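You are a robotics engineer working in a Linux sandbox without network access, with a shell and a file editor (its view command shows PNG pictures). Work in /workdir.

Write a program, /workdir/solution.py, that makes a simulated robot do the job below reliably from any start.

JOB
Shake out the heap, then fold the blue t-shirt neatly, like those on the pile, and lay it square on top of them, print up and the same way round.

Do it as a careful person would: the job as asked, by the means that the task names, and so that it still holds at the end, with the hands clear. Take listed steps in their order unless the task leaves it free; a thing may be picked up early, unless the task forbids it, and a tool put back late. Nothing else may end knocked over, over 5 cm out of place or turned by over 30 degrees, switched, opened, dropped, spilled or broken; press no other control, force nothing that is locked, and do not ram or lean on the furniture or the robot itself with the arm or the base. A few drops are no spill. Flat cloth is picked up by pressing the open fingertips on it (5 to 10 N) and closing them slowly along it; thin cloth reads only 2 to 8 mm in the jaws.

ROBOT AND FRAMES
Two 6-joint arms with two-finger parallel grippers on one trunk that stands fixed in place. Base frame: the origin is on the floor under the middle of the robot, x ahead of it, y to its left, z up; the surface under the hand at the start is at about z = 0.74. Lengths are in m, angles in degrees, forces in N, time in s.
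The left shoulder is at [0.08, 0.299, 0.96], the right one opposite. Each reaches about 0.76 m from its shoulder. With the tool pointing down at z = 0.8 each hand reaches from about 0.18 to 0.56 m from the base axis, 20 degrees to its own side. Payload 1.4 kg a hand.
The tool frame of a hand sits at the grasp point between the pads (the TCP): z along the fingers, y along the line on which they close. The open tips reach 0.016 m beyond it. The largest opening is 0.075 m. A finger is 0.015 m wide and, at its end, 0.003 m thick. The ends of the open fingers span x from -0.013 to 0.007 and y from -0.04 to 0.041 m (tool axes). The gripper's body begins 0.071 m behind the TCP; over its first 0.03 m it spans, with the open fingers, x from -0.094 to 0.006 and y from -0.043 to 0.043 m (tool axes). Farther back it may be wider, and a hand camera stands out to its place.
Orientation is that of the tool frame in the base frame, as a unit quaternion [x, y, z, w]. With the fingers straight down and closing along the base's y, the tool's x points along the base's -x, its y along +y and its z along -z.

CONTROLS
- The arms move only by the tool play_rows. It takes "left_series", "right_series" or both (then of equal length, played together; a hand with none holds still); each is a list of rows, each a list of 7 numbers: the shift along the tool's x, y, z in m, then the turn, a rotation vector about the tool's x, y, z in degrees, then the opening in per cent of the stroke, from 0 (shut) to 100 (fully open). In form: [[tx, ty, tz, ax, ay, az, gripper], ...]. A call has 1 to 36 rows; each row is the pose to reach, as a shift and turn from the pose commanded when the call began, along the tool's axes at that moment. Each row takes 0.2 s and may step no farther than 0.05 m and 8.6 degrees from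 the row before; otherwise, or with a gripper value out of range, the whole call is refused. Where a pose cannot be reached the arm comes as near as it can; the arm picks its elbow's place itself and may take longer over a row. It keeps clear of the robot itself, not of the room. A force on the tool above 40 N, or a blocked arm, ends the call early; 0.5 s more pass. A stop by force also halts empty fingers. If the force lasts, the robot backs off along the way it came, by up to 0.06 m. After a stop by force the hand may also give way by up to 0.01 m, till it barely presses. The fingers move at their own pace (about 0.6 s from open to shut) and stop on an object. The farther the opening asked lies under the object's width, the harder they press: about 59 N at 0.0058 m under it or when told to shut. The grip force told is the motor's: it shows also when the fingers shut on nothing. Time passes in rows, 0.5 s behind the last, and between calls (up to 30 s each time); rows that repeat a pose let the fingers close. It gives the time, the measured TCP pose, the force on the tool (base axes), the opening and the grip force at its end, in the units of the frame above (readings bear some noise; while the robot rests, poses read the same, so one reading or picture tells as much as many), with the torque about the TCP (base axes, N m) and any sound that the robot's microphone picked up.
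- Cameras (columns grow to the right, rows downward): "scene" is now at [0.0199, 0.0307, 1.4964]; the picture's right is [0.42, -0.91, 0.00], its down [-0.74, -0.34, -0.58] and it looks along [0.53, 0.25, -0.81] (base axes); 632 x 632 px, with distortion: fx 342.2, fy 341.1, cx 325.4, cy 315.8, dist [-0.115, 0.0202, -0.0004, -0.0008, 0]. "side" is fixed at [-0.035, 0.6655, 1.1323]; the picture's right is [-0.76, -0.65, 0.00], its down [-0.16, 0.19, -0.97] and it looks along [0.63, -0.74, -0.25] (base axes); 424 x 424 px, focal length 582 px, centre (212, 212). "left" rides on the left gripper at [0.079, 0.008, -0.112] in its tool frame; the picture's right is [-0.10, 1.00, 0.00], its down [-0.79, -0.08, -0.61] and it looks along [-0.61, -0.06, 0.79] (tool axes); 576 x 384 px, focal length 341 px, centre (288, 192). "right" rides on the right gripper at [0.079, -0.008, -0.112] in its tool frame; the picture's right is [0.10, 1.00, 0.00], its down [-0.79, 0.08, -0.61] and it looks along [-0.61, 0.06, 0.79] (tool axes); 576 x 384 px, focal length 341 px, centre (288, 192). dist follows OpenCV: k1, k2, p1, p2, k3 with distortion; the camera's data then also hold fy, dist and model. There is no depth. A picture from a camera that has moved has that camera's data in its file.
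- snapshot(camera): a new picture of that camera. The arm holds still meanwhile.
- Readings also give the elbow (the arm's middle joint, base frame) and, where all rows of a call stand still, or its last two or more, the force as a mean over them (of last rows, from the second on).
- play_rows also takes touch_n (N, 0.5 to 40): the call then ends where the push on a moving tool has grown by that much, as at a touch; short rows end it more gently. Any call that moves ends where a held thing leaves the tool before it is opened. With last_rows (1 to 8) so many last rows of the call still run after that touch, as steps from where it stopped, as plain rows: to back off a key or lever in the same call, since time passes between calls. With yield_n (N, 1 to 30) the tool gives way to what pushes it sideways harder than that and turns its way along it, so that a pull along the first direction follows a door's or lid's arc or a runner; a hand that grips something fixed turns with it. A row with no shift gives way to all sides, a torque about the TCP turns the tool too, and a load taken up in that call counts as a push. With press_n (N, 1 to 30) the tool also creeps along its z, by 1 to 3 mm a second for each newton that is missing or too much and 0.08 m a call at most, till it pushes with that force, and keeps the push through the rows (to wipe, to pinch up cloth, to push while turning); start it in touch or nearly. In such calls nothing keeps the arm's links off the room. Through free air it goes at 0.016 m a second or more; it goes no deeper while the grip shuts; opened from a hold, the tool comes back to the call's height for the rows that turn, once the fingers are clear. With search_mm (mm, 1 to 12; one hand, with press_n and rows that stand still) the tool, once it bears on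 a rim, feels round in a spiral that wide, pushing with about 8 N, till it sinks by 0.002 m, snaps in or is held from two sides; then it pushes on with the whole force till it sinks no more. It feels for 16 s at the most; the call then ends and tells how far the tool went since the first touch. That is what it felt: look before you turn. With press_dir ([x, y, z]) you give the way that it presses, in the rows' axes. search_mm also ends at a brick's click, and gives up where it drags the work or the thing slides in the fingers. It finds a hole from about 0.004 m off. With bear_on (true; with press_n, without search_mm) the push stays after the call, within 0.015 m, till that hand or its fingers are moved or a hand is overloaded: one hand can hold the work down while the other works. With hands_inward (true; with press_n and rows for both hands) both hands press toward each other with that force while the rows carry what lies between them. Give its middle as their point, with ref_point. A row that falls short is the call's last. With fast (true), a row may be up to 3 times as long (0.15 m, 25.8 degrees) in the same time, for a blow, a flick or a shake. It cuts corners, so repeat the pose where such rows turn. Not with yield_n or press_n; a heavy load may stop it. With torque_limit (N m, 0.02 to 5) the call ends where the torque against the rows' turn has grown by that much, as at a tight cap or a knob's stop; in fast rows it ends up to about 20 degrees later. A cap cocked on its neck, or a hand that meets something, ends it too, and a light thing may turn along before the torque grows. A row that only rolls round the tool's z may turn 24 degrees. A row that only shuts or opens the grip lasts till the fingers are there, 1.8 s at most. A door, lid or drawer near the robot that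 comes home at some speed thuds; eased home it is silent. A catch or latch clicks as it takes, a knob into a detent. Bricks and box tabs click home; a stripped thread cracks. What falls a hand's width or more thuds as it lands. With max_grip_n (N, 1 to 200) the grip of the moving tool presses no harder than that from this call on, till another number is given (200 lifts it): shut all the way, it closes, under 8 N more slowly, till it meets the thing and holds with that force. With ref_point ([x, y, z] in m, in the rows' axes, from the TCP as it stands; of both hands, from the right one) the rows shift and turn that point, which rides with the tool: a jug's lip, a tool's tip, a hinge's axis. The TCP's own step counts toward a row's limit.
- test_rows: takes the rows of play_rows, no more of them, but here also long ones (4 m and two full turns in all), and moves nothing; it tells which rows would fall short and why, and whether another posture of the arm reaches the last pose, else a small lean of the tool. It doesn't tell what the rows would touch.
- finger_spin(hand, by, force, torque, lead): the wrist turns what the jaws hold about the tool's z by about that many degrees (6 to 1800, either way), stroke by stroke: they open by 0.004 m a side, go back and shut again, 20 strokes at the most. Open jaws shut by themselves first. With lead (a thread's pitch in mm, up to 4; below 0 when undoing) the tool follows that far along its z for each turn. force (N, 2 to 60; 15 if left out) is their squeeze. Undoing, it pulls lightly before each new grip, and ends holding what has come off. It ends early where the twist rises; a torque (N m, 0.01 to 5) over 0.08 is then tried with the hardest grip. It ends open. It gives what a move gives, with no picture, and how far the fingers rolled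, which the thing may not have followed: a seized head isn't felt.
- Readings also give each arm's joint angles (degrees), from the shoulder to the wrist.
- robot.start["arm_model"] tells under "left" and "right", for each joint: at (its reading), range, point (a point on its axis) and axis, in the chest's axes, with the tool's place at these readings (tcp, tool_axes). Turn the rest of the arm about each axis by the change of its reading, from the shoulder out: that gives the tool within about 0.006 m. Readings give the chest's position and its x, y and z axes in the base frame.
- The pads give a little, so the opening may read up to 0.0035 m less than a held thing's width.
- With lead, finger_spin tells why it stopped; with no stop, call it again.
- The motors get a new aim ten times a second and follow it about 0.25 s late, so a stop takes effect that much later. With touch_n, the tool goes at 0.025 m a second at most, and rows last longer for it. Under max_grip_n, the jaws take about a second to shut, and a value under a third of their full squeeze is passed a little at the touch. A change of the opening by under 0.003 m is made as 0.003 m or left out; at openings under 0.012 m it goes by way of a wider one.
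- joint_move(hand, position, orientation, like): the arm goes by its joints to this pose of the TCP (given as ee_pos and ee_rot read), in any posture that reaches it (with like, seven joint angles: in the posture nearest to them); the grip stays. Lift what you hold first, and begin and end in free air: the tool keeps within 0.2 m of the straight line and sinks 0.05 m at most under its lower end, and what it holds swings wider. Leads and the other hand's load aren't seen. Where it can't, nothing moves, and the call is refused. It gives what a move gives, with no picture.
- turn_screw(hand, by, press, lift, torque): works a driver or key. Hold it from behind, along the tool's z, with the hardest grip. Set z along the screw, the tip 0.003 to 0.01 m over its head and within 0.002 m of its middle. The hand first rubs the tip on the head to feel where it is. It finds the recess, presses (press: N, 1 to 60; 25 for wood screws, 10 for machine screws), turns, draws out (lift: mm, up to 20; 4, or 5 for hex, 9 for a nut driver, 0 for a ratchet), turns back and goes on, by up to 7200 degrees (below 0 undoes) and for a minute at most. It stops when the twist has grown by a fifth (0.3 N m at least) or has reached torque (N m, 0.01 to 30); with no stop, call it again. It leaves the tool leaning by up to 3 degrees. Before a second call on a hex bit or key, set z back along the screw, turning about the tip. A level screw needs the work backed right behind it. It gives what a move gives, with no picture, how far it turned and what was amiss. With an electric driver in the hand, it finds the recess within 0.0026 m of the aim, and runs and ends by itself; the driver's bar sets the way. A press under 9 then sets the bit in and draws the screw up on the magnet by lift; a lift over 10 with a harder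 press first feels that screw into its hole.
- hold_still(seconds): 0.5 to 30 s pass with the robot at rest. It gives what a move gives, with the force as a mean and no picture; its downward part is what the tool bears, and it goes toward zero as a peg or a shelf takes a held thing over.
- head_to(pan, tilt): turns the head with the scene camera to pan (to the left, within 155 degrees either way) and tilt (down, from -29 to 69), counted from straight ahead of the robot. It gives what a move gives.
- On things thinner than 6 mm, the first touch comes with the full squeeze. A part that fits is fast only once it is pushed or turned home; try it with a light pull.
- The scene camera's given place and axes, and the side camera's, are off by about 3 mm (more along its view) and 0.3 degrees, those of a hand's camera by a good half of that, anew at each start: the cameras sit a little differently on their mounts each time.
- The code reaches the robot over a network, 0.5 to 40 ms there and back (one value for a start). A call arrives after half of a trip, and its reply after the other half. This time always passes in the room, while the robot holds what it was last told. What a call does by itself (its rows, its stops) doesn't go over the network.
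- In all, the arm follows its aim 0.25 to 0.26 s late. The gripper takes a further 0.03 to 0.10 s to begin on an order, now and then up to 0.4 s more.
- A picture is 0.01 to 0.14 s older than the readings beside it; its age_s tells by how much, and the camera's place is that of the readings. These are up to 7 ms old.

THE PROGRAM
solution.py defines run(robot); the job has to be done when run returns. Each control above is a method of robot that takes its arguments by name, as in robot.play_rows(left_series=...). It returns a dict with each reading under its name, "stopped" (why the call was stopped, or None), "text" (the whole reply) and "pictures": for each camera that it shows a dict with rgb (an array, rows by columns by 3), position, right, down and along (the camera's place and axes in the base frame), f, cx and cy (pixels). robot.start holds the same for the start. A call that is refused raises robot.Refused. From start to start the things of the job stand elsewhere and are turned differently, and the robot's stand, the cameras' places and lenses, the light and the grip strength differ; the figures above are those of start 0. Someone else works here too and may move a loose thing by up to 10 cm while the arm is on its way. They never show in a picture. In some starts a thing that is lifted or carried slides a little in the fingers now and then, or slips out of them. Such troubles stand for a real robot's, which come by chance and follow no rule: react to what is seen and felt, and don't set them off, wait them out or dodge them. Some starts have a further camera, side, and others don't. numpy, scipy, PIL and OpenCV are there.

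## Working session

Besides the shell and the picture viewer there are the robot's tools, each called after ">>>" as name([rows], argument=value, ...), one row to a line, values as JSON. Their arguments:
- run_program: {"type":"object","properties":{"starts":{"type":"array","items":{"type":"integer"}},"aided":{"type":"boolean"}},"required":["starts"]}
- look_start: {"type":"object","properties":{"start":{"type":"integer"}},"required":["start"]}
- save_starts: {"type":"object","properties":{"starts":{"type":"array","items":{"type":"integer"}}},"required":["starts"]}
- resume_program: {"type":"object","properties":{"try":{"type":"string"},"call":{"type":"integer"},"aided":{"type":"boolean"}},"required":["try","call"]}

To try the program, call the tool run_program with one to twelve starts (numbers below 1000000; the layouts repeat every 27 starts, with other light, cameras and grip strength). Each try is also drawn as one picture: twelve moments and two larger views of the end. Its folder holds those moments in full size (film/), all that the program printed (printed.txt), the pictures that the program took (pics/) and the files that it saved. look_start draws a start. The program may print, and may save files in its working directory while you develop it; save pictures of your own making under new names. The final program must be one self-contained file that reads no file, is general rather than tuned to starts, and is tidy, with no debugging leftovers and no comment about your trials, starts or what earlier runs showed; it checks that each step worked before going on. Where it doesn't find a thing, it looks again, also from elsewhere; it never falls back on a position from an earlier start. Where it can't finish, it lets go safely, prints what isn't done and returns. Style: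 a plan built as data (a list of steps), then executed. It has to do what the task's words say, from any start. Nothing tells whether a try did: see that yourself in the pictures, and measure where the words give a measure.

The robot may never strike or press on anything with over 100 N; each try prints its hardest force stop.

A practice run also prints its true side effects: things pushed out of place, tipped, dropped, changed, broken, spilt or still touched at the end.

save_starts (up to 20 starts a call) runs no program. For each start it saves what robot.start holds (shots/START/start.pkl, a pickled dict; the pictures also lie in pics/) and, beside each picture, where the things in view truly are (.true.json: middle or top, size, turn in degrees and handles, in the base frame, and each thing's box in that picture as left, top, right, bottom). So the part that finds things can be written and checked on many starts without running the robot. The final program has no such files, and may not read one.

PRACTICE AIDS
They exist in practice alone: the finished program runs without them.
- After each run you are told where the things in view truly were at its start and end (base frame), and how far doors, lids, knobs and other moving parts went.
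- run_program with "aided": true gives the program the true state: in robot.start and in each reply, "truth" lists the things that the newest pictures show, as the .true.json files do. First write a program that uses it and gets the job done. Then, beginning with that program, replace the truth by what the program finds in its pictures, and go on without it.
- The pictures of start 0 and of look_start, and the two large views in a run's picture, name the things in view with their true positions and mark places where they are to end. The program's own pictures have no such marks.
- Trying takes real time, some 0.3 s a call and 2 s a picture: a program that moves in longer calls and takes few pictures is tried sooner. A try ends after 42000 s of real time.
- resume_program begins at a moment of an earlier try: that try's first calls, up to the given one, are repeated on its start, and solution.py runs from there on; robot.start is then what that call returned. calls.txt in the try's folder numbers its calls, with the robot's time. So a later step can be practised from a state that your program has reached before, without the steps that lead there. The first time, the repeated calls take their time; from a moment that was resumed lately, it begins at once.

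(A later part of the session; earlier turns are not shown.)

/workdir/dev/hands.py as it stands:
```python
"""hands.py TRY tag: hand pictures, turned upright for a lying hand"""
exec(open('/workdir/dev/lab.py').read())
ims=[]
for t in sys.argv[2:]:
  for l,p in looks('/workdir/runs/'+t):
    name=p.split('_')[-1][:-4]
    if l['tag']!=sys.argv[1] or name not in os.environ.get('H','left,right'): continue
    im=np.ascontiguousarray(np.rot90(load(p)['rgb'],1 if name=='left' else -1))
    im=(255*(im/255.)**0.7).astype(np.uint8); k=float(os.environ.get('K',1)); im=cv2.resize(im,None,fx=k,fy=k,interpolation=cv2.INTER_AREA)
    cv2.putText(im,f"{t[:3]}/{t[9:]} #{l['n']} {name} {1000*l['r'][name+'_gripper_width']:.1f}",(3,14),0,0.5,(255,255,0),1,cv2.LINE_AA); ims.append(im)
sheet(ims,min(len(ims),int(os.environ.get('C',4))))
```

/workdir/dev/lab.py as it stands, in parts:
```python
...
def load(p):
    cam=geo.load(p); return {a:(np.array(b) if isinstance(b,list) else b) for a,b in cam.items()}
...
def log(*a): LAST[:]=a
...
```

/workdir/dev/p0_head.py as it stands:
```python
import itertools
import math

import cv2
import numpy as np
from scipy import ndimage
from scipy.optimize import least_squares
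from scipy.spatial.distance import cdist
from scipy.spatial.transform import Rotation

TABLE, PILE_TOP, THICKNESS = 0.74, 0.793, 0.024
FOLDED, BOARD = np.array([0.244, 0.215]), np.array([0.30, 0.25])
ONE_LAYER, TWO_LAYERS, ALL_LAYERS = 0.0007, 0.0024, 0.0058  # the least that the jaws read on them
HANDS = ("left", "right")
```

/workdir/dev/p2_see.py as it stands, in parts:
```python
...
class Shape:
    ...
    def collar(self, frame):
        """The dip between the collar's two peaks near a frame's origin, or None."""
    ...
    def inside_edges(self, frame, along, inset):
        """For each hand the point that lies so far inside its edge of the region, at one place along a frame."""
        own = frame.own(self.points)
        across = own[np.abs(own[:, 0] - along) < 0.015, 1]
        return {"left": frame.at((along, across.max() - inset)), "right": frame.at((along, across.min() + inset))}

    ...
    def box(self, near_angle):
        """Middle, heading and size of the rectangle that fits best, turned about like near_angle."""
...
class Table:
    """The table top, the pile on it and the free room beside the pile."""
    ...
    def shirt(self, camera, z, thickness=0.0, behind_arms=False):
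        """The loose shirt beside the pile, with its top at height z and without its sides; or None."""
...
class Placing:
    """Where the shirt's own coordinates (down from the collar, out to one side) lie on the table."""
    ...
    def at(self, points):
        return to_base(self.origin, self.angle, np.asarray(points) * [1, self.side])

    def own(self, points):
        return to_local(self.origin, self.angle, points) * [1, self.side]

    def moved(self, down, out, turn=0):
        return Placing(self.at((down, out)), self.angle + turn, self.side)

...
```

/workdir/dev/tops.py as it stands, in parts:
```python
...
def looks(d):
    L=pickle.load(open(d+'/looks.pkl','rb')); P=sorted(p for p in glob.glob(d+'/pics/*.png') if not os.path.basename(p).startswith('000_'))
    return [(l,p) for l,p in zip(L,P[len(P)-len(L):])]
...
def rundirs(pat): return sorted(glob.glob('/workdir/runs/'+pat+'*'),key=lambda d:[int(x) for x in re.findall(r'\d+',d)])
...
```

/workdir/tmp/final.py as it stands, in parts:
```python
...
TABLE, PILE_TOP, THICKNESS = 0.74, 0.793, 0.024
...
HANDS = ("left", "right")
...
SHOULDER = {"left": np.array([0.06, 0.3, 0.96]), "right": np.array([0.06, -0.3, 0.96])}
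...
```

View /workdir/tmp/a.jpg

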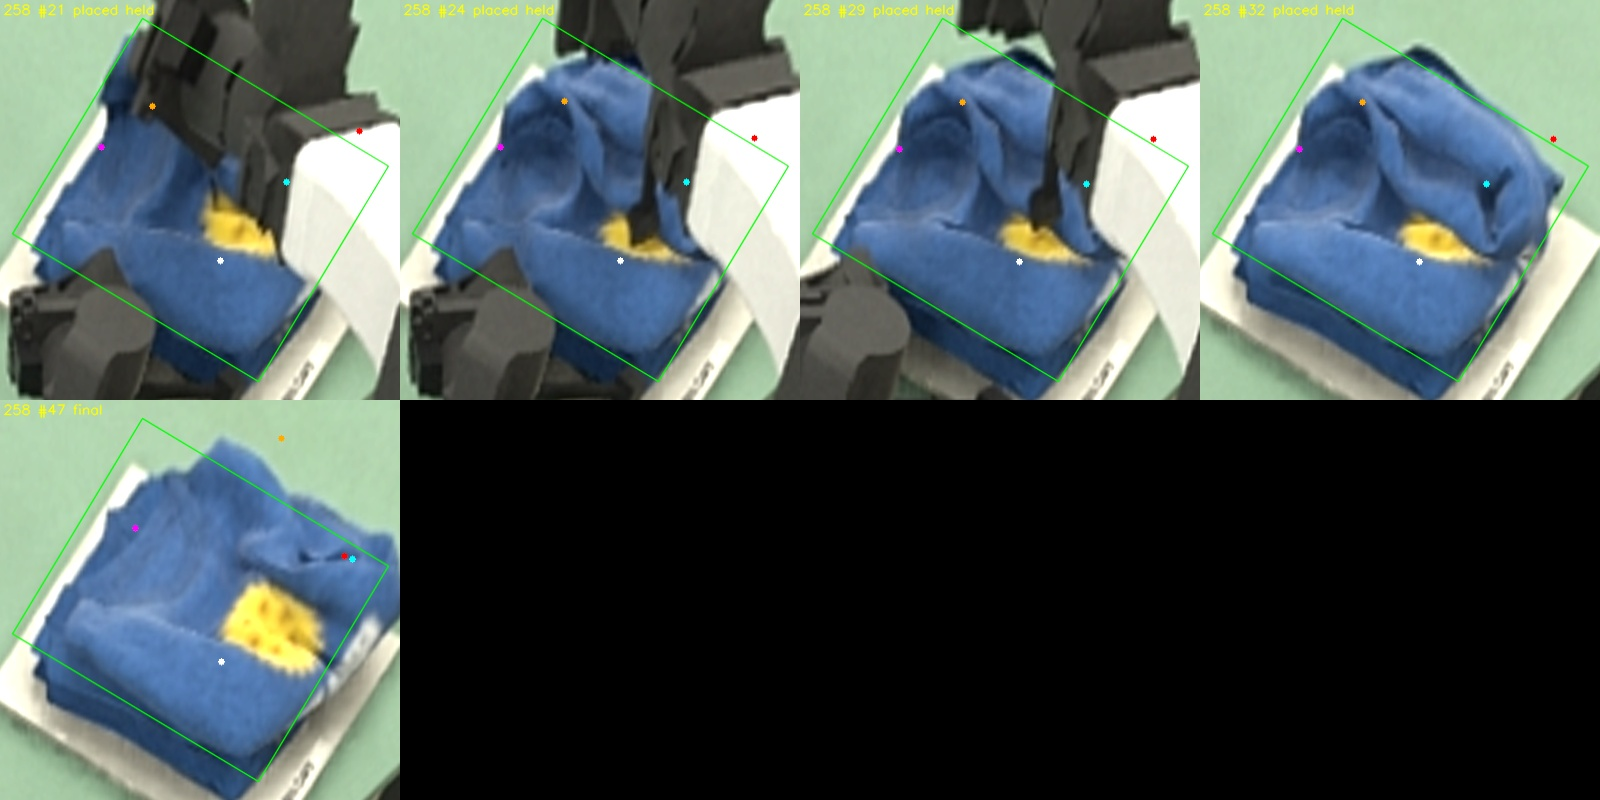

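```bash
cd /workdir && sed -i "s/ {1000\*l\['r'\]\[name+'_gripper_width'\]:.1f}//" dev/hands.py && python3 dev/hands.py scooped 052_start258; awk '/STEP lay it on/{p=1} p' runs/052*/log.txt | grep -v "TEXT\|LOOK" | cut -c1-100 | head -70
```

```text
STEP lay it on the pile t 196.4
  #6 t=200.0 real=5 rows=7
      l [0.559 0.24  0.86 ] y35 t0 b-62 err=[-13  10  -7] F=[-4 -2  0] w=43.6
      r [0.539 0.004 0.868] y-45 t0 b62 err=[-25  -8 -13] F=[-2  0  0] w=45.0
  #7 t=201.9 real=7 rows=7
      l [0.559 0.24  0.758] y35 t0 b-62 err=[-2  3 13] F=[-9  1  7] w=43.6
      r [0.539 0.004 0.766] y-45 t0 b62 err=[-6  1  1] F=[-6 -2  4] w=45.0
  #8 t=202.7 real=7 rows=1
      l [0.559 0.24  0.751] y35 t0 b-62 err=[-1  4 20] F=[-8  2  9] w=43.6
      r [0.539 0.004 0.759] y-45 t0 b62 err=[-4  2  7] F=[-5 -3  6] w=44.8
  #11 t=204.7 real=18 rows=13 STOP=stopped in row 8 (left hand): the force on the tool passed its li
      l [0.555 0.197 0.756] y35 t0 b-62 err=[ 8  6 13] F=[-1 -2  1] w=37.2
      r [0.543 0.047 0.751] y-45 t0 b62 err=[ 6  8 12] F=[ 0  2 -1] w=30.0
  #12 t=205.4 real=24 rows=1
      l [0.563 0.202 0.775] y31 t5 b-64 err=[ 2  6 -2] F=[ 2 -1 -3] w=45.2
  #13 t=207.3 real=39 rows=6
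      l [0.57  0.272 0.83 ] y31 t5 b-64 err=[  0  10 -17] F=[-2 -1 -2] w=22.2
  #14 t=208.5 real=49 rows=1
      r [0.549 0.055 0.769] y-43 t2 b64 err=[2 2 1] F=[ 2  2 -3] w=45.0
  #15 t=211.1 real=69 rows=6
      r [ 0.542 -0.015  0.824] y-43 t2 b64 err=[10  3 -1] F=[ 4  2 -2] w=22.0
TROUBLE stopped in row 8 (left hand): the force on the tool passed its limit at 40 N (the readings a
  #16 t=213.5 real=70 rows=7
      l [0.17  0.55  0.965] y60 t5 b0 err=[ 0 -6 -6] F=[ 0 -2 -4] w=38.2
      r [ 0.17  -0.55   0.965] y-60 t5 b0 err=[-5  3 -6] F=[-3  6 -4] w=38.0
  #17 joint_move 214.2
  #18 joint_move 214.9
  packet [0.493 0.126] -5.659564709898438 [0.229 0.206] fill 0.94 out 0.003 [-0.041  0.002]
STEP lay it on the pile t 214.9
  #20 t=217.2 real=73 rows=7
      l [0.55  0.236 0.86 ] y34 t0 b-62 err=[-10   4 -13] F=[-5 -3  0] w=44.2
      r [0.53  0.016 0.868] y-46 t0 b62 err=[-21  -9 -18] F=[-3  0  0] w=44.0
  #21 t=219.1 real=75 rows=7
      l [0.55  0.236 0.758] y34 t0 b-62 err=[-1 -1 13] F=[-8 -1  7] w=44.0
      r [0.53  0.016 0.766] y-46 t0 b62 err=[-6  0  1] F=[-5 -3  4] w=44.0
  #22 t=219.9 real=75 rows=1
      l [0.55  0.236 0.751] y34 t0 b-62 err=[-1  0 20] F=[-8  1  9] w=43.8
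      r [0.53  0.016 0.759] y-46 t0 b62 err=[-5  2  7] F=[-6 -3  6] w=44.0
  #25 t=223.0 real=98 rows=13
      l [0.544 0.178 0.746] y34 t0 b-62 err=[ 5  1 15] F=[-4  1  5] w=6.2
      r [0.535 0.073 0.741] y-46 t0 b62 err=[ 4 -1 15] F=[-6 -4  6] w=8.4
  #28 t=224.0 real=109 rows=2
      l [0.547 0.2   0.764] y34 t0 b-62 err=[ 0 -4 -2] F=[-2 -2 -2] w=6.4
      r [0.533 0.052 0.759] y-46 t0 b62 err=[ 3  6 -2] F=[ 5  5 -5] w=8.4
  #30 t=224.7 real=117 rows=1
      l [0.547 0.2   0.804] y34 t0 b-62 err=[ 3 -2 -7] F=[ 5  0 -1] w=6.2
      r [0.533 0.052 0.799] y-46 t0 b62 err=[ 2  5 -4] F=[ 5  4 -3] w=8.4
TIME UP
END 224.7
```

View /workdir/tmp/a.jpg

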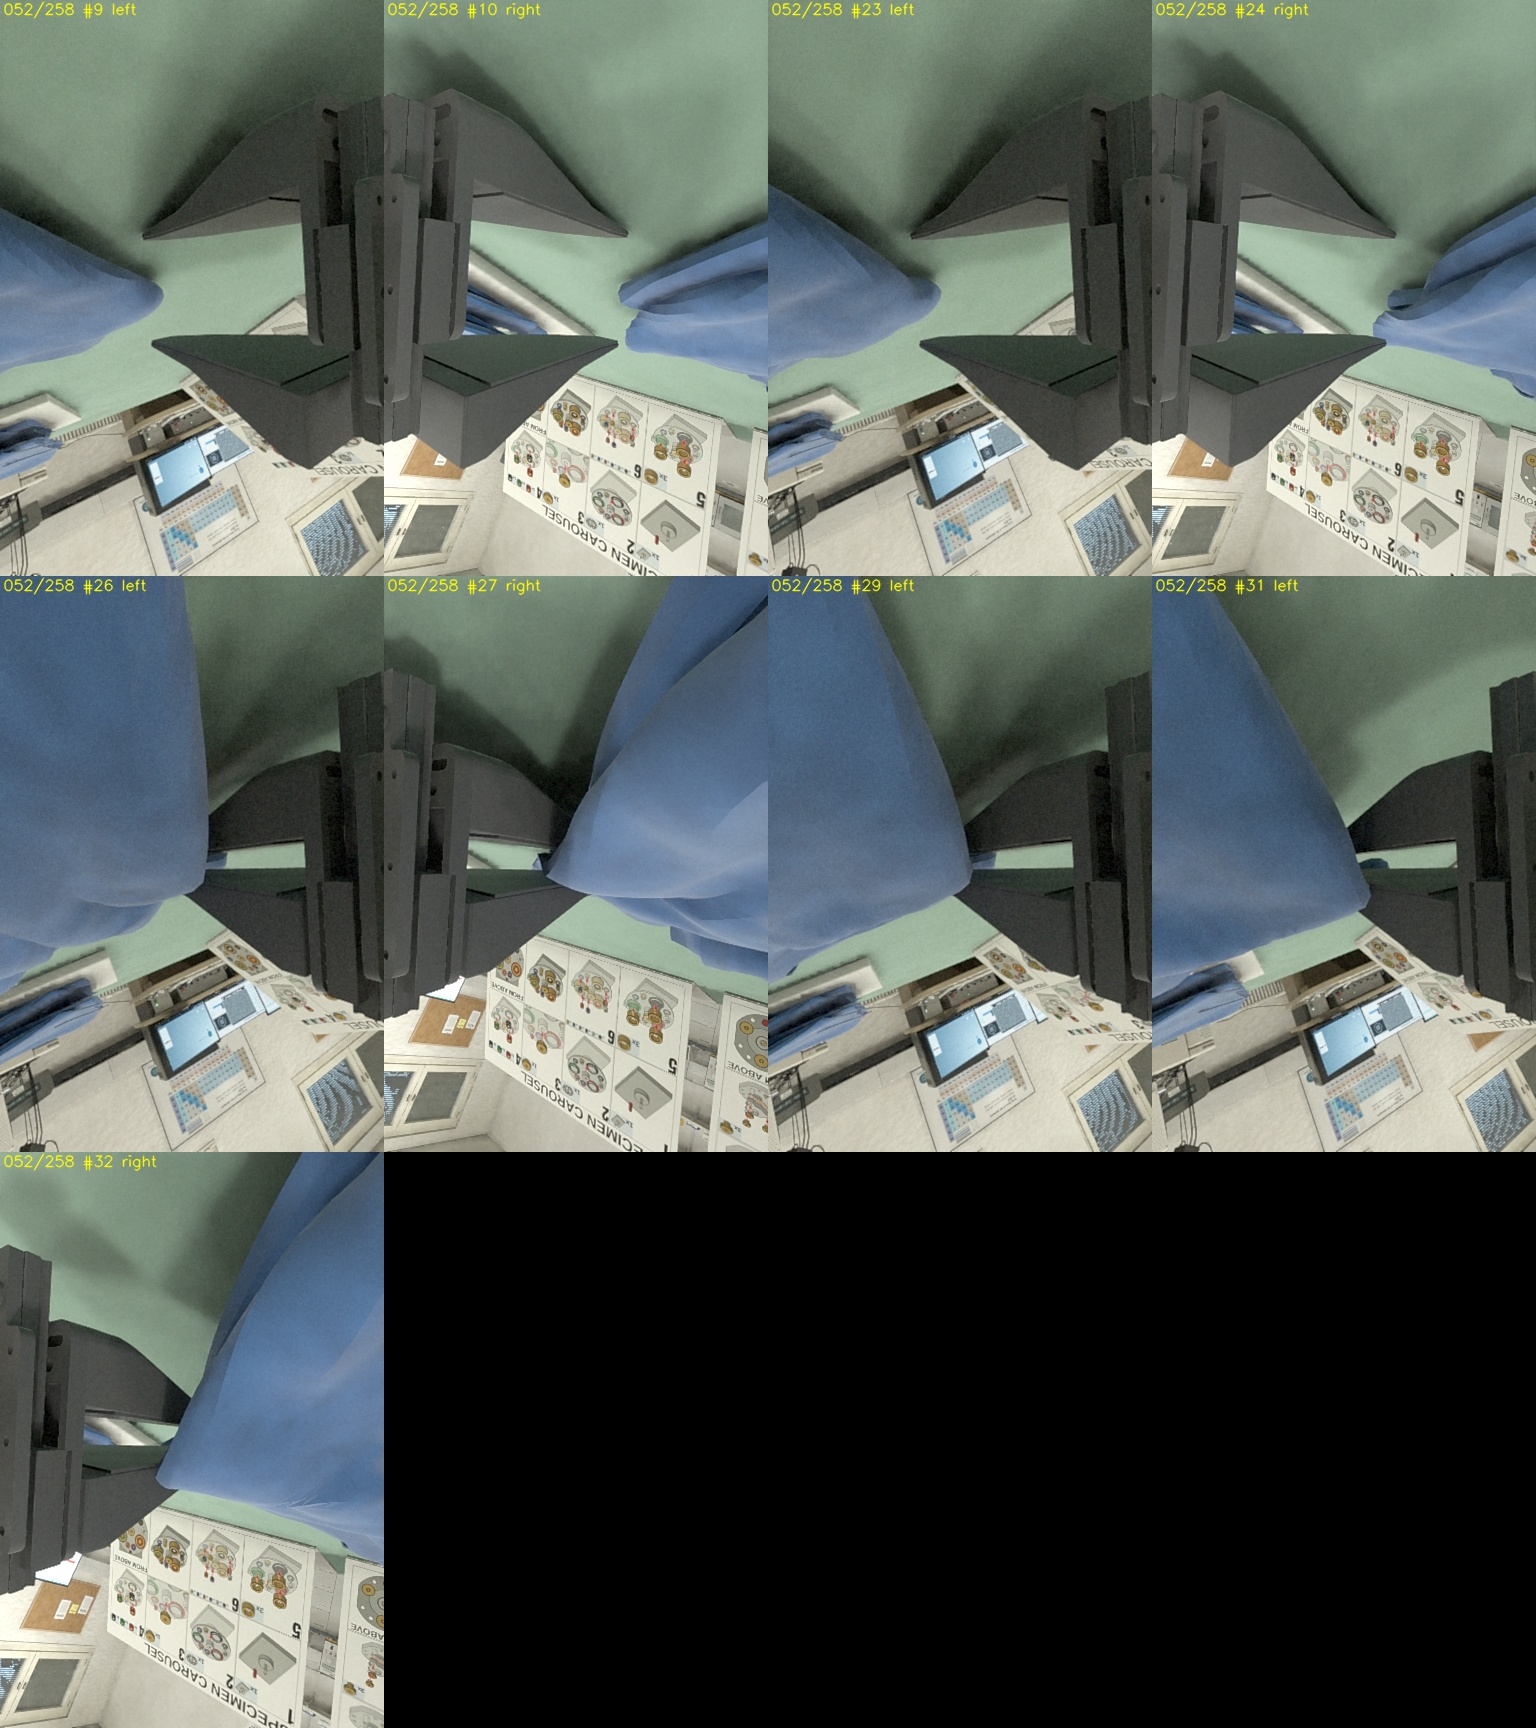

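```bash
cd /workdir && sed -i "s/1 if name=='left' else -1/-1 if name=='left' else 1/" dev/hands.py && cat > dev/over.py <<'EOF'
exec(open('/workdir/dev/lab.py').read())
for run in sys.argv[1:]:
  for d in rundirs(run):
    L=[(l,p) for l,p in looks(d) if 'scene' in p]
    sc=[l['n'] for l,p in L if l['tag']=='scooped']
    if not sc: continue
    table=Table(load([p for l,p in L if l['tag']=='survey'][-1]))
    T=lambda l:[t for t in l['truth'] if t['name']=='blue t-shirt'][0]
    ls,ps=[(l,p) for l,p in L if l['tag']=='strip' and l['n']<sc[0]][-1]
    lp,pp=[(l,p) for l,p in L if l['tag'] in('packet','final') and l['n']<sc[0]][-1]
    s=table.shirt(load(ps),TABLE+0.007); m,a,size=s.box(-60); st=Placing(m,a).moved(-size[0]/2,0)
    e=s.inside_edges(st,0.415,0); H=st.own(np.array(T(ls)['own_corners'])[:2,:2]).mean(axis=0)[1]
    bl,br=st.own(e['left'])[1]-H,st.own(e['right'])[1]-H
    e=s.inside_edges(st,0.06,0); N=st.own(T(ls)['neck'][:2])[1]; tl,tr=st.own(e['left'])[1]-N,st.own(e['right'])[1]-N
    s=table.shirt(load(pp),TABLE+THICKNESS,THICKNESS); m,a,size=s.box(-6); pk=Placing(m,a).moved(-size[0]/2,0)
    e=s.inside_edges(pk,0.175,0); H=pk.own(np.array(T(lp)['own_corners'])[:2,:2]); Hx=H[:,0]; H=H.mean(axis=0)[1]; pl,pr=pk.own(e['left'])[1],pk.own(e['right'])[1]; N=pk.own(T(lp)['neck'][:2])[1]
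    w=[]; n=0
    for line in open(d+'/log.txt'):
        if ' w=' in line: w=(w+[line.split('w=')[1].strip()])[-2:]
        if 'LOOK scooped' in line: break
    c=s.collar(Placing(pk.at((size[0],0)),a+180))
    print(d.split('/')[-1],'bottom %.0f top %.0f packet %.0f | bottom inside left %3.0f right %3.0f | top inside left %3.0f right %3.0f | hem x %.0f %.0f sun %3.0f collar %3.0f'%tuple(1000*np.array([bl-br,tl-tr,pl-pr,pl-(H+bl),(H+br)-pr,pl-(N+tl),N+tr-pr,*Hx,pk.own(s.sun)[1]-(pl+pr)/2,np.nan if c is None else pk.own(c)[1]-(pl+pr)/2])),w)
EOF
python3 dev/over.py 040 042 047; python3 - <<'EOF'
import pickle
for d in ('047_start258','051_start258','048_start258'):
  for l in pickle.load(open(f'/workdir/runs/{d}/looks.pkl','rb')):
    if l['tag']=='hanging': print(d,[(t['own_corners'],t['neck'],t['centre']) for t in l['truth'] if t['name']=='blue t-shirt'])
EOF
```

```text
040_start192 bottom 218 top 194 packet 209 | bottom inside left  -8 right  -1 | top inside left   1 right  14 | hem x 211 198 sun   1 collar -16 ['6.8', '8.1']
040_start194 bottom 212 top 199 packet 211 | bottom inside left -10 right   9 | top inside left  -1 right  13 | hem x 232 210 sun   8 collar  -3 ['6.5', '6.5']
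040_start197 bottom 207 top 199 packet 210 | bottom inside left  -6 right   9 | top inside left   7 right   4 | hem x 230 214 sun   6 collar -18 ['6.1', '6.6']
040_start200 bottom 212 top 191 packet 207 | bottom inside left -13 right   8 | top inside left   5 right  10 | hem x 228 198 sun   6 collar  -8 ['8.8', '6.4']
040_start204 bottom 220 top 201 packet 229 | bottom inside left   5 right   4 | top inside left  -5 right  33 | hem x 223 179 sun  17 collar  13 ['6.6', '4.2']
040_start210 bottom 202 top 200 packet 216 | bottom inside left  10 right   4 | top inside left  -3 right  19 | hem x 228 211 sun   8 collar   1 ['4.7', '6.8']
040_start214 bottom 216 top 206 packet 215 | bottom inside left -12 right  11 | top inside left  -5 right  14 | hem x 216 196 sun   7 collar   0 ['5.0', '6.1']
042_start215 bottom 200 top 199 packet 210 | bottom inside left  -3 right  13 | top inside left   3 right   8 | hem x 236 209 sun  -9 collar  -8 ['7.0', '6.5']
042_start220 bottom 201 top 195 packet 204 | bottom inside left  -4 right   8 | top inside left  -3 right  12 | hem x 232 209 sun   6 collar  21 ['7.0', '7.6']
042_start224 bottom 203 top 199 packet 212 | bottom inside left   8 right   1 | top inside left -15 right  28 | hem x 240 217 sun  15 collar  18 ['4.6', '6.5']
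042_start231 bottom 199 top 202 packet 202 | bottom inside left  -1 right   4 | top inside left -14 right  14 | hem x 206 177 sun   7 collar  10 ['7.9', '4.7']
042_start238 bottom 203 top 191 packet 208 | bottom inside left   2 right   3 | top inside left   4 right  13 | hem x 233 200 sun  11 collar  -3 ['7.0', '7.0']
042_start239 bottom 207 top 192 packet 203 | bottom inside left -19 right  15 | top inside left   1 right  10 | hem x 228 226 sun   9 collar -22 ['7.0', '6.8']
042_start241 bottom 210 top 202 packet 214 | bottom inside left   4 right  -0 | top inside left  -5 right  17 | hem x 225 220 sun  10 collar  -4 ['5.0', '6.4']
047_start243 bottom 204 top 197 packet 220 | bottom inside left  12 right   4 | top inside left  -4 right  27 | hem x 236 201 sun  16 collar  18 ['6.1', '7.7']
047_start245 bottom 205 top 198 packet 211 | bottom inside left   8 right  -2 | top inside left  -4 right  17 | hem x 233 204 sun   9 collar  -3 ['5.1', '7.5']
047_start246 bottom 210 top 193 packet 206 | bottom inside left -19 right  14 | top inside left  -1 right  13 | hem x 224 198 sun   7 collar   3 ['6.8', '7.6']
047_start248 bottom 209 top 197 packet 218 | bottom inside left   4 right   5 | top inside left -12 right  33 | hem x 235 212 sun  15 collar  23 ['6.5', '7.7']
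047_start251 bottom 201 top 191 packet 204 | bottom inside left -11 right  13 | top inside left  -5 right  18 | hem x 203 179 sun  -1 collar -12 ['6.8', '6.5']
047_start252 bottom 209 top 198 packet 223 | bottom inside left   5 right   9 | top inside left -24 right  50 | hem x 228 208 sun   8 collar  25 ['6.0', '4.3']
047_start254 bottom 209 top 196 packet 215 | bottom inside left   6 right  -1 | top inside left  -5 right  24 | hem x 236 196 sun  14 collar   3 ['7.2', '6.8']
047_start256 bottom 208 top 209 packet 217 | bottom inside left   4 right   5 | top inside left  -1 right   9 | hem x 218 192 sun   7 collar  -2 ['4.2', '7.0']
047_start258 bottom 200 top 196 packet 210 | bottom inside left  -3 right  13 | top inside left  -8 right  22 | hem x 208 193 sun   4 collar  -1 ['4.4', '6.8']
047_start260 bottom 207 top 204 packet 204 | bottom inside left  -6 right   3 | top inside left  -1 right   1 | hem x 225 203 sun  -0 collar  -7 ['7.3', '7.2']
047_start263 bottom 203 top 204 packet 217 | bottom inside left   1 right  12 | top inside left  -4 right  17 | hem x 225 210 sun   8 collar nan ['8.3', '7.4']
047_start268 bottom 216 top 204 packet 214 | bottom inside left  -7 right   5 | top inside left  15 right  -5 | hem x 217 207 sun   9 collar -14 ['6.9', '7.4']
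047_start258 [([[0.783, -0.275, 0.809], [0.736, -0.268, 0.992], [0.664, -0.322, 0.912], [0.617, -0.265, 0.888]], [0.678, -0.231, 0.979], [0.648, -0.286, 0.924])]
047_start258 [([[0.801, -0.258, 0.784], [0.746, -0.26, 0.966], [0.67, -0.311, 0.885], [0.629, -0.245, 0.895]], [0.689, -0.22, 0.972], [0.654, -0.273, 0.911])]
051_start258 [([[0.776, -0.304, 0.786], [0.749, -0.273, 0.977], [0.675, -0.311, 0.887], [0.616, -0.263, 0.904]], [0.68, -0.231, 0.989], [0.655, -0.282, 0.913])]
048_start258 [([[0.634, -0.235, 0.993], [0.715, -0.271, 1.007], [0.678, -0.312, 0.905], [0.656, -0.281, 0.94]], [0.679, -0.231, 1.001], [0.64, -0.283, 0.936])]
```

```bash
cd /workdir && cat > dev/hemx.py <<'EOF'
exec(open('/workdir/dev/lab.py').read())
R=[]
for run in sys.argv[1:]:
  for d in rundirs(run):
    L=[(l,p) for l,p in looks(d) if 'scene' in p]
    sc=[l['n'] for l,p in L if l['tag']=='scooped']
    if not sc: continue
    table=Table(load([p for l,p in L if l['tag']=='survey'][-1]))
    T=lambda l:[t for t in l['truth'] if t['name']=='blue t-shirt'][0]
    lp,pp=[(l,p) for l,p in L if l['tag'] in('packet','final') and l['n']<sc[0]][-1]
    s=table.shirt(load(pp),TABLE+THICKNESS,THICKNESS); m,a,size=s.box(-6); pk=Placing(m,a).moved(-size[0]/2,0)
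    R.append([int(d[-3:]),*(1000*np.array([size[0],pk.own(s.sun)[0],*pk.own(np.array(T(lp)['own_corners'])[:2,:2])[:,0],pk.own(T(lp)['neck'][:2])[0]]))])
R=np.array(R); R=R[np.argsort(R[:,2])]; print(R.round().astype(int))
for k in (3,4): p=np.polyfit(R[:,2],R[:,k],1); print(p,np.std(R[:,k]-np.polyval(p,R[:,2])),np.std(R[:,k]))
EOF
python3 dev/hemx.py 040 042 047
```

```text
[[224 234  52 240 217 225]
 [239 227  53 228 226 213]
 [210 227  55 228 211 226]
 [220 229  56 232 209 224]
 [252 223  57 228 208 209]
 [194 227  57 232 210 220]
 [248 227  58 235 212 224]
 [245 224  59 233 204 223]
 [263 225  60 225 210 220]
 [243 230  62 236 201 231]
 [241 230  64 225 220 235]
 [197 239  65 230 214 237]
 [254 231  66 236 196 233]
 [238 232  66 233 200 231]
 [200 232  67 228 198 227]
 [260 235  68 225 203 230]
 [231 234  71 206 177 230]
 [192 242  72 211 198 232]
 [215 233  72 236 209 242]
 [246 232  72 224 198 233]
 [268 237  73 217 207 244]
 [258 231  74 208 193 228]
 [256 229  74 218 192 241]
 [214 237  78 216 196 237]
 [204 241  84 223 179 247]
 [251 246  93 203 179 244]]
[ -0.693 271.298] 7.047653820173087 9.757503800302079
[ -0.973 267.383] 7.339962017676627 11.98468016630514
```

```bash
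cd /workdir && cat > tmp/t.py <<'EOF'
exec(open('/workdir/dev/lab.py').read())
for d in sys.argv[1:]:
  M=pickle.load(open(f'/workdir/runs/{d}/moves.pkl','rb')); pk=None
  for line in open(f'/workdir/runs/{d}/log.txt'):
    if line.startswith('  packet'): v=[float(x) for x in re.findall(r'-?\d+\.?\d*(?:e-?\d+)?',line)]
    if line.startswith('STEP lay it on'): pk=Placing(v[:2],v[2]).moved(-v[3]/2,0); break
  for l in pickle.load(open(f'/workdir/runs/{d}/looks.pkl','rb')):
    t=[t for t in l['truth'] or [] if t['name']=='blue t-shirt']
    if l['tag'] in('scooped','packet','heap') and t:
        m=[m for m in M if m['n']<l['n']]
        print(d,l['n'],l['tag'],(1000*pk.own(np.array(t[0]['own_corners']+[t[0]['neck']])[:,:2])).round().astype(int).tolist(),'z',t[0]['own_corners'][0][2],m and [(1000*pk.own(m[-1]['r'][h+'_ee_pos'][:2])).round() for h in HANDS])
EOF
python3 tmp/t.py 047_start258 048_start258 049_start258 051_start258 050_start256 047_start254 047_start245;  S=500 C=3 python3 dev/all.py 051 "heap,scooped" 258
```

```text
047_start258 6 heap [[25, 209], [19, 155], [-73, 57], [-50, 200], [-36, 127]] z 0.742 [array([-253.,  384.]), array([-144., -693.])]
047_start258 109 packet [[278, -84], [224, -121], [130, -46], [179, -66], [270, -126]] z 0.754 [array([-245.,  407.]), array([-143., -690.])]
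047_start258 120 packet [[208, 35], [194, -30], [73, -41], [125, -22], [228, -2]] z 0.752 [array([-233.,  389.]), array([-143., -690.])]
047_start258 125 scooped [[204, 20], [192, -30], [74, -41], [123, -21], [228, -5]] z 0.76 [array([165.,  77.]), array([167., -72.])]
047_start258 137 scooped [[194, 32], [187, -34], [72, -42], [121, -24], [219, -1]] z 0.76 [array([151.,  79.]), array([155., -67.])]
048_start258 5 heap [[208, 35], [194, -30], [73, -41], [125, -22], [228, -2]] z 0.752 []
048_start258 11 scooped [[195, 27], [187, -41], [70, -44], [121, -28], [220, -10]] z 0.753 [array([159.,  89.]), array([162., -85.])]
049_start258 5 heap [[208, 35], [194, -30], [73, -41], [125, -22], [228, -2]] z 0.752 []
049_start258 11 scooped [[201, 31], [187, -38], [71, -43], [121, -26], [222, -6]] z 0.751 [array([160.,  91.]), array([164., -88.])]
051_start258 5 heap [[208, 35], [194, -30], [73, -41], [125, -22], [228, -2]] z 0.752 []
051_start258 10 scooped [[203, 19], [193, -31], [74, -41], [123, -21], [228, -3]] z 0.758 [array([164.,  74.]), array([167., -70.])]
051_start258 13 scooped [[197, 24], [187, -40], [71, -45], [122, -28], [219, -8]] z 0.755 [array([159.,  85.]), array([164., -85.])]
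050_start256 5 heap [[219, 36], [192, -37], [133, -12], [97, -5], [242, -4]] z 0.747 []
050_start256 11 scooped [[219, 36], [193, -29], [132, -8], [96, -5], [241, -3]] z 0.748 [array([170.,  77.]), array([168., -77.])]
050_start256 14 scooped [[208, 39], [183, -37], [127, -10], [96, -4], [227, -4]] z 0.748 [array([161.,  84.]), array([162., -90.])]
047_start254 6 heap [[27, 170], [69, 204], [203, 210], [86, 125], [128, 185]] z 0.742 [array([-211.,  390.]), array([ -93., -697.])]
047_start254 144 packet [[291, -171], [201, -173], [107, -62], [239, -57], [255, -185]] z 0.749 [array([-209.,  407.]), array([ -93., -690.])]
047_start254 154 packet [[236, 39], [196, -41], [55, -74], [109, 43], [233, 4]] z 0.749 [array([-192.,  398.]), array([ -93., -690.])]
047_start254 160 scooped [[230, 40], [192, -48], [53, -80], [108, 38], [225, 0]] z 0.751 [array([161.,  90.]), array([163., -93.])]
047_start245 6 heap [[35, 140], [75, 177], [208, 191], [97, 99], [135, 162]] z 0.742 [array([-226.,  396.]), array([ -40., -676.])]
047_start245 153 packet [[306, -162], [191, -194], [168, -57], [237, -43], [265, -174]] z 0.748 [array([-220.,  406.]), array([ -45., -674.])]
047_start245 163 packet [[232, 40], [204, -75], [73, -29], [93, 35], [222, 0]] z 0.748 [array([-209.,  406.]), array([ -45., -675.])]
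047_start245 169 scooped [[222, 51], [199, -74], [72, -30], [92, 35], [216, 5]] z 0.748 [array([162.,  95.]), array([170., -82.])]
```

View /workdir/tmp/a.jpg

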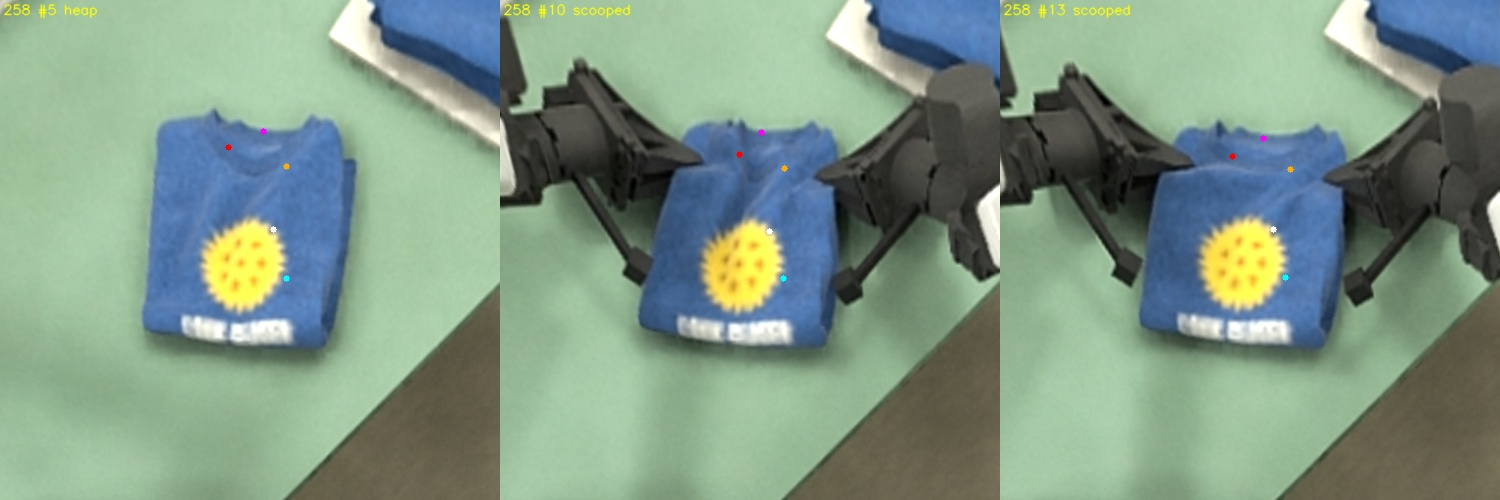

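```bash
cd /workdir && cat > dev/scoops.py <<'EOF'
exec(open('/workdir/dev/lab.py').read())
rows={h:[] for h in HANDS}
for run in sys.argv[1:]:
  for d in rundirs(run):
    M=pickle.load(open(d+'/moves.pkl','rb')); LL={l['n']:(l,p) for l,p in looks(d)}; seen={h:[] for h in HANDS}; n=None
    for line in open(d+'/log.txt'):
        m=re.match(r'\s*#(\d+) LOOK',line)
        if m: n=int(m[1])
        if line.startswith('  located'):
            a,b=[np.array(x.split(),float) for x in re.findall(r'\[([^\]]*)\]',line)[:2]]; hand=LL[n][1].split('_')[-1][:-4]
            tip=np.array([m for m in M if m['n']<n][-1]['r'][hand+'_ee_pos'])[:2]-SHOULDER[hand][:2]
            seen[hand].append(Rotation.from_euler('z',math.atan2(tip[1],tip[0])).inv().apply([a,b]).ravel())
    for i,m in enumerate(M):
        r=m['rows']
        if len(r)>=11 and len(r[0])==2 and abs(r[0]['left'][5])>55 and r[0]['left'][6]==60 and r[-1]['left'][6]==0:
            for h in HANDS:
                def tip(m): R=Rotation.from_quat(m['r'][h+'_ee_rot']); return m['r'][h+'_ee_pos']+R.apply([0,0,0.016]),np.degrees(np.arccos(-R.apply([0,0,1])[2]))
                (t0,b0),(t1,b1)=tip(M[i-1]),tip(m); e=np.median(seen[h],axis=0) if seen[h] else np.zeros(6)
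                rows[h].append('%s %s touch %.0f bank %.0f closed %+.0f bank %.0f went %.0f w %4.1f  err %s %s'%(d.split('/')[-1],h[0],1000*t0[2],b0,1000*(t1-t0)[2],b1,1000*np.linalg.norm((t1-t0)[:2]),1000*m['r'][h+'_gripper_width'],e.round(1),(m['r']['stopped'] or '')[11:24]))
for h in HANDS: print('\n'.join(rows[h]))
EOF
python3 dev/scoops.py 040 042 047
```

```text
042_start215 l touch 756 bank 61 closed -14 bank 63 went 53 w  7.0  err [-6.8  1.5  0.  -0.8 -0.8  1. ] 
042_start220 l touch 779 bank 63 closed -10 bank 63 went 55 w  7.0  err [ -4.7  10.3 -13.    2.4   1.6  -2. ] 
042_start224 l touch 762 bank 62 closed -12 bank 63 went 55 w  4.6  err [ 0.5  0.8 -5.  -0.2  0.2 -1. ] 
042_start224 l touch 762 bank 63 closed -11 bank 63 went 60 w  6.8  err [ 0.5  0.8 -5.  -0.2  0.2 -1. ] 
042_start231 l touch 771 bank 64 closed -11 bank 63 went 52 w  7.9  err [ 4.4 12.  -5.   2.   0.1 -3.2] 
042_start231 l touch 771 bank 64 closed -12 bank 63 went 58 w  7.9  err [ 4.4 12.  -5.   2.   0.1 -3.2] 
042_start238 l touch 768 bank 63 closed -11 bank 63 went 52 w  6.7  err [ 0.7  8.  -7.   1.7  0.4 -0.9] 
042_start239 l touch 768 bank 63 closed -11 bank 63 went 56 w  7.0  err [ 1.   2.2 -2.   1.4 -0.2 -4.1] 
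042_start241 l touch 755 bank 62 closed -14 bank 63 went 56 w  5.0  err [ 4.9 -7.1  3.   0.  -0.3 -5.2] 
042_start241 l touch 755 bank 62 closed -13 bank 63 went 59 w  5.0  err [ 4.9 -7.1  3.   0.  -0.3 -5.2] 
047_start243 l touch 766 bank 62 closed -10 bank 63 went 52 w  6.1  err [ 1.6  6.8 -2.   1.5 -0.4 -0.4] 
047_start245 l touch 761 bank 62 closed -12 bank 63 went 58 w  5.1  err [ 2.5 -4.1  0.5  0.1 -0.2 -0.4] 
047_start246 l touch 766 bank 62 closed -10 bank 63 went 54 w  6.8  err [ 1.1  1.1 -3.5  0.5  0.9  0. ] 
047_start248 l touch 764 bank 62 closed +1 bank 63 went 5 w 43.2  err [ 1.3  6.8 -2.   1.1  0.5 -1.2] row 3 (right 
047_start248 l touch 765 bank 63 closed -9 bank 63 went 58 w  6.5  err [ 1.3  6.8 -2.   1.1  0.5 -1.2] 
047_start251 l touch 762 bank 62 closed -13 bank 63 went 54 w  7.2  err [ 8.8  4.6 -4.5  0.1 -0.3 -1.1] 
047_start252 l touch 766 bank 63 closed -11 bank 63 went 54 w  6.0  err [ 4.6  4.9 -7.5 -0.1  0.2  1.1] 
047_start252 l touch 766 bank 63 closed -11 bank 63 went 61 w  6.3  err [ 4.6  4.9 -7.5 -0.1  0.2  1.1] 
047_start254 l touch 768 bank 62 closed -10 bank 63 went 55 w  7.2  err [ 3.   5.3 -8.   1.4  0.4 -2.6] 
047_start256 l touch 751 bank 61 closed -11 bank 63 went 56 w  4.2  err [ 0.1  5.8 -0.5 -2.6 -0.1  3.8] 
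047_start256 l touch 751 bank 61 closed -12 bank 63 went 61 w  4.5  err [ 0.1  5.8 -0.5 -2.6 -0.1  3.8] 
047_start256 l touch 751 bank 63 closed -10 bank 63 went 65 w  4.8  err [ 0.1  5.8 -0.5 -2.6 -0.1  3.8] 
047_start258 l touch 771 bank 63 closed -11 bank 63 went 59 w  4.4  err [ 4.2  2.7 -0.5  2.7  0.3 -3. ] 
047_start258 l touch 771 bank 64 closed -11 bank 63 went 58 w  4.8  err [ 4.2  2.7 -0.5  2.7  0.3 -3. ] 
047_start260 l touch 760 bank 62 closed -11 bank 63 went 57 w  7.3  err [ 6.   2.6 -1.  -0.1 -0.  -1.4] 
047_start263 l touch 751 bank 63 closed -0 bank 64 went 11 w 46.1  err [ 7.4  2.6  5.  -1.6 -2.5  0.8] row 6 (right 
047_start263 l touch 750 bank 62 closed -1 bank 64 went 16 w 44.2  err [ 7.4  2.6  5.  -1.6 -2.5  0.8] row 5 (right 
047_start263 l touch 751 bank 62 closed -1 bank 63 went 10 w 44.0  err [ 7.4  2.6  5.  -1.6 -2.5  0.8] row 4 (right 
047_start263 l touch 750 bank 63 closed -1 bank 63 went 12 w 44.0  err [ 7.4  2.6  5.  -1.6 -2.5  0.8] row 4 (right 
047_start263 l touch 751 bank 63 closed -1 bank 63 went 9 w 45.0  err [ 7.4  2.6  5.  -1.6 -2.5  0.8] row 3 (right 
047_start263 l touch 753 bank 62 closed -15 bank 63 went 54 w  8.3  err [ 7.4  2.6  5.  -1.6 -2.5  0.8] 
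047_start268 l touch 753 bank 62 closed -3 bank 64 went 43 w 37.4  err [ 2.1  3.8  2.5 -0.4 -2.4 -6.4] row 8 (left h
047_start268 l touch 753 bank 62 closed -13 bank 63 went 60 w  6.7  err [ 2.1  3.8  2.5 -0.4 -2.4 -6.4] 
042_start215 r touch 766 bank 63 closed -10 bank 64 went 55 w  6.5  err [-2.1 -1.1 -4.  -0.4  1.3  1. ] 
042_start220 r touch 749 bank 62 closed -12 bank 63 went 55 w  7.6  err [ 7.5  9.4  5.   1.1 -1.   0.5] 
042_start224 r touch 765 bank 62 closed -10 bank 63 went 56 w  6.5  err [-0.8 -1.  -6.  -0.5  0.2  0.3] 
042_start224 r touch 764 bank 62 closed -10 bank 63 went 61 w  7.2  err [-0.8 -1.  -6.  -0.5  0.2  0.3] 
042_start231 r touch 767 bank 62 closed -9 bank 63 went 57 w  4.7  err [ 3.1 -2.8 -8.   0.8  1.5 -0.1] 
042_start231 r touch 766 bank 62 closed -9 bank 63 went 61 w  6.8  err [ 3.1 -2.8 -8.   0.8  1.5 -0.1] 
042_start238 r touch 773 bank 63 closed -12 bank 63 went 57 w  7.0  err [-4.2 -5.6 -9.   0.3  1.2 -1.7] 
042_start239 r touch 767 bank 63 closed -11 bank 63 went 55 w  6.8  err [ 2.7 -3.5 -4.   0.1  0.2  0.2] 
042_start241 r touch 768 bank 62 closed -12 bank 63 went 56 w  6.4  err [ 1.2 -1.1 -9.5 -0.5  1.   1.4] 
042_start241 r touch 767 bank 62 closed -11 bank 64 went 62 w  6.2  err [ 1.2 -1.1 -9.5 -0.5  1.   1.4] 
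047_start243 r touch 777 bank 63 closed -9 bank 64 went 57 w  7.7  err [ -7.2  -2.7 -14.    0.4   2.1  -2.8] 
047_start245 r touch 772 bank 63 closed -8 bank 64 went 57 w  7.5  err [ -6.6  -4.9 -12.   -0.    1.2   0.7] 
047_start246 r touch 768 bank 63 closed -11 bank 63 went 58 w  7.6  err [-3.9 -8.5 -7.   0.1  1.9 -0.5] 
047_start248 r touch 765 bank 57 closed -3 bank 61 went 5 w 44.9  err [ 4.4  3.  -2.5  0.9 -0.4 -1.6] row 3 (right 
047_start248 r touch 762 bank 57 closed -12 bank 64 went 58 w  7.7  err [ 4.4  3.  -2.5  0.9 -0.4 -1.6] 
047_start251 r touch 764 bank 63 closed -12 bank 64 went 56 w  6.5  err [ 9.4 -3.4 -3.   0.1  0.1  0.2] 
047_start252 r touch 785 bank 65 closed -10 bank 64 went 53 w  4.3  err [ -8.8 -13.1 -11.    0.5   3.   -0.3] 
047_start252 r touch 783 bank 64 closed -6 bank 64 went 59 w  7.7  err [ -8.8 -13.1 -11.    0.5   3.   -0.3] 
047_start254 r touch 762 bank 62 closed -11 bank 63 went 55 w  6.8  err [ 3.6 -0.1 -4.   1.1 -0.3 -0.4] 
047_start256 r touch 774 bank 64 closed -11 bank 64 went 53 w  7.0  err [ 0.6 -1.6 -9.  -1.2  1.6  1. ] 
047_start256 r touch 774 bank 64 closed -9 bank 64 went 58 w  7.0  err [ 0.6 -1.6 -9.  -1.2  1.6  1. ] 
047_start256 r touch 775 bank 64 closed -10 bank 64 went 64 w  7.4  err [ 0.6 -1.6 -9.  -1.2  1.6  1. ] 
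047_start258 r touch 766 bank 62 closed -9 bank 64 went 55 w  6.8  err [-1.5 -6.1 -9.   1.   1.8  0.2] 
047_start258 r touch 766 bank 62 closed -10 bank 64 went 58 w  8.0  err [-1.5 -6.1 -9.   1.   1.8  0.2] 
047_start260 r touch 767 bank 63 closed -11 bank 63 went 55 w  7.2  err [ 3.3 -7.2 -7.   0.   0.1 -0.2] 
047_start263 r touch 769 bank 58 closed +2 bank 60 went 13 w 43.8  err [  5.7 -10.2  -3.   -1.2   1.8   2.5] row 6 (right 
047_start263 r touch 769 bank 58 closed +2 bank 60 went 12 w 43.5  err [  5.7 -10.2  -3.   -1.2   1.8   2.5] row 5 (right 
047_start263 r touch 769 bank 58 closed +1 bank 61 went 7 w 43.5  err [  5.7 -10.2  -3.   -1.2   1.8   2.5] row 4 (right 
047_start263 r touch 769 bank 58 closed +2 bank 61 went 6 w 43.5  err [  5.7 -10.2  -3.   -1.2   1.8   2.5] row 4 (right 
047_start263 r touch 769 bank 58 closed +2 bank 60 went 4 w 43.5  err [  5.7 -10.2  -3.   -1.2   1.8   2.5] row 3 (right 
047_start263 r touch 772 bank 64 closed -12 bank 63 went 56 w  7.4  err [  5.7 -10.2  -3.   -1.2   1.8   2.5] 
047_start268 r touch 768 bank 63 closed -4 bank 63 went 54 w 22.9  err [ 3.6 -0.1 -8.  -0.7  1.2  0.8] row 8 (left h
047_start268 r touch 767 bank 62 closed -10 bank 64 went 63 w  7.4  err [ 3.6 -0.1 -8.  -0.7  1.2  0.8] 
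```

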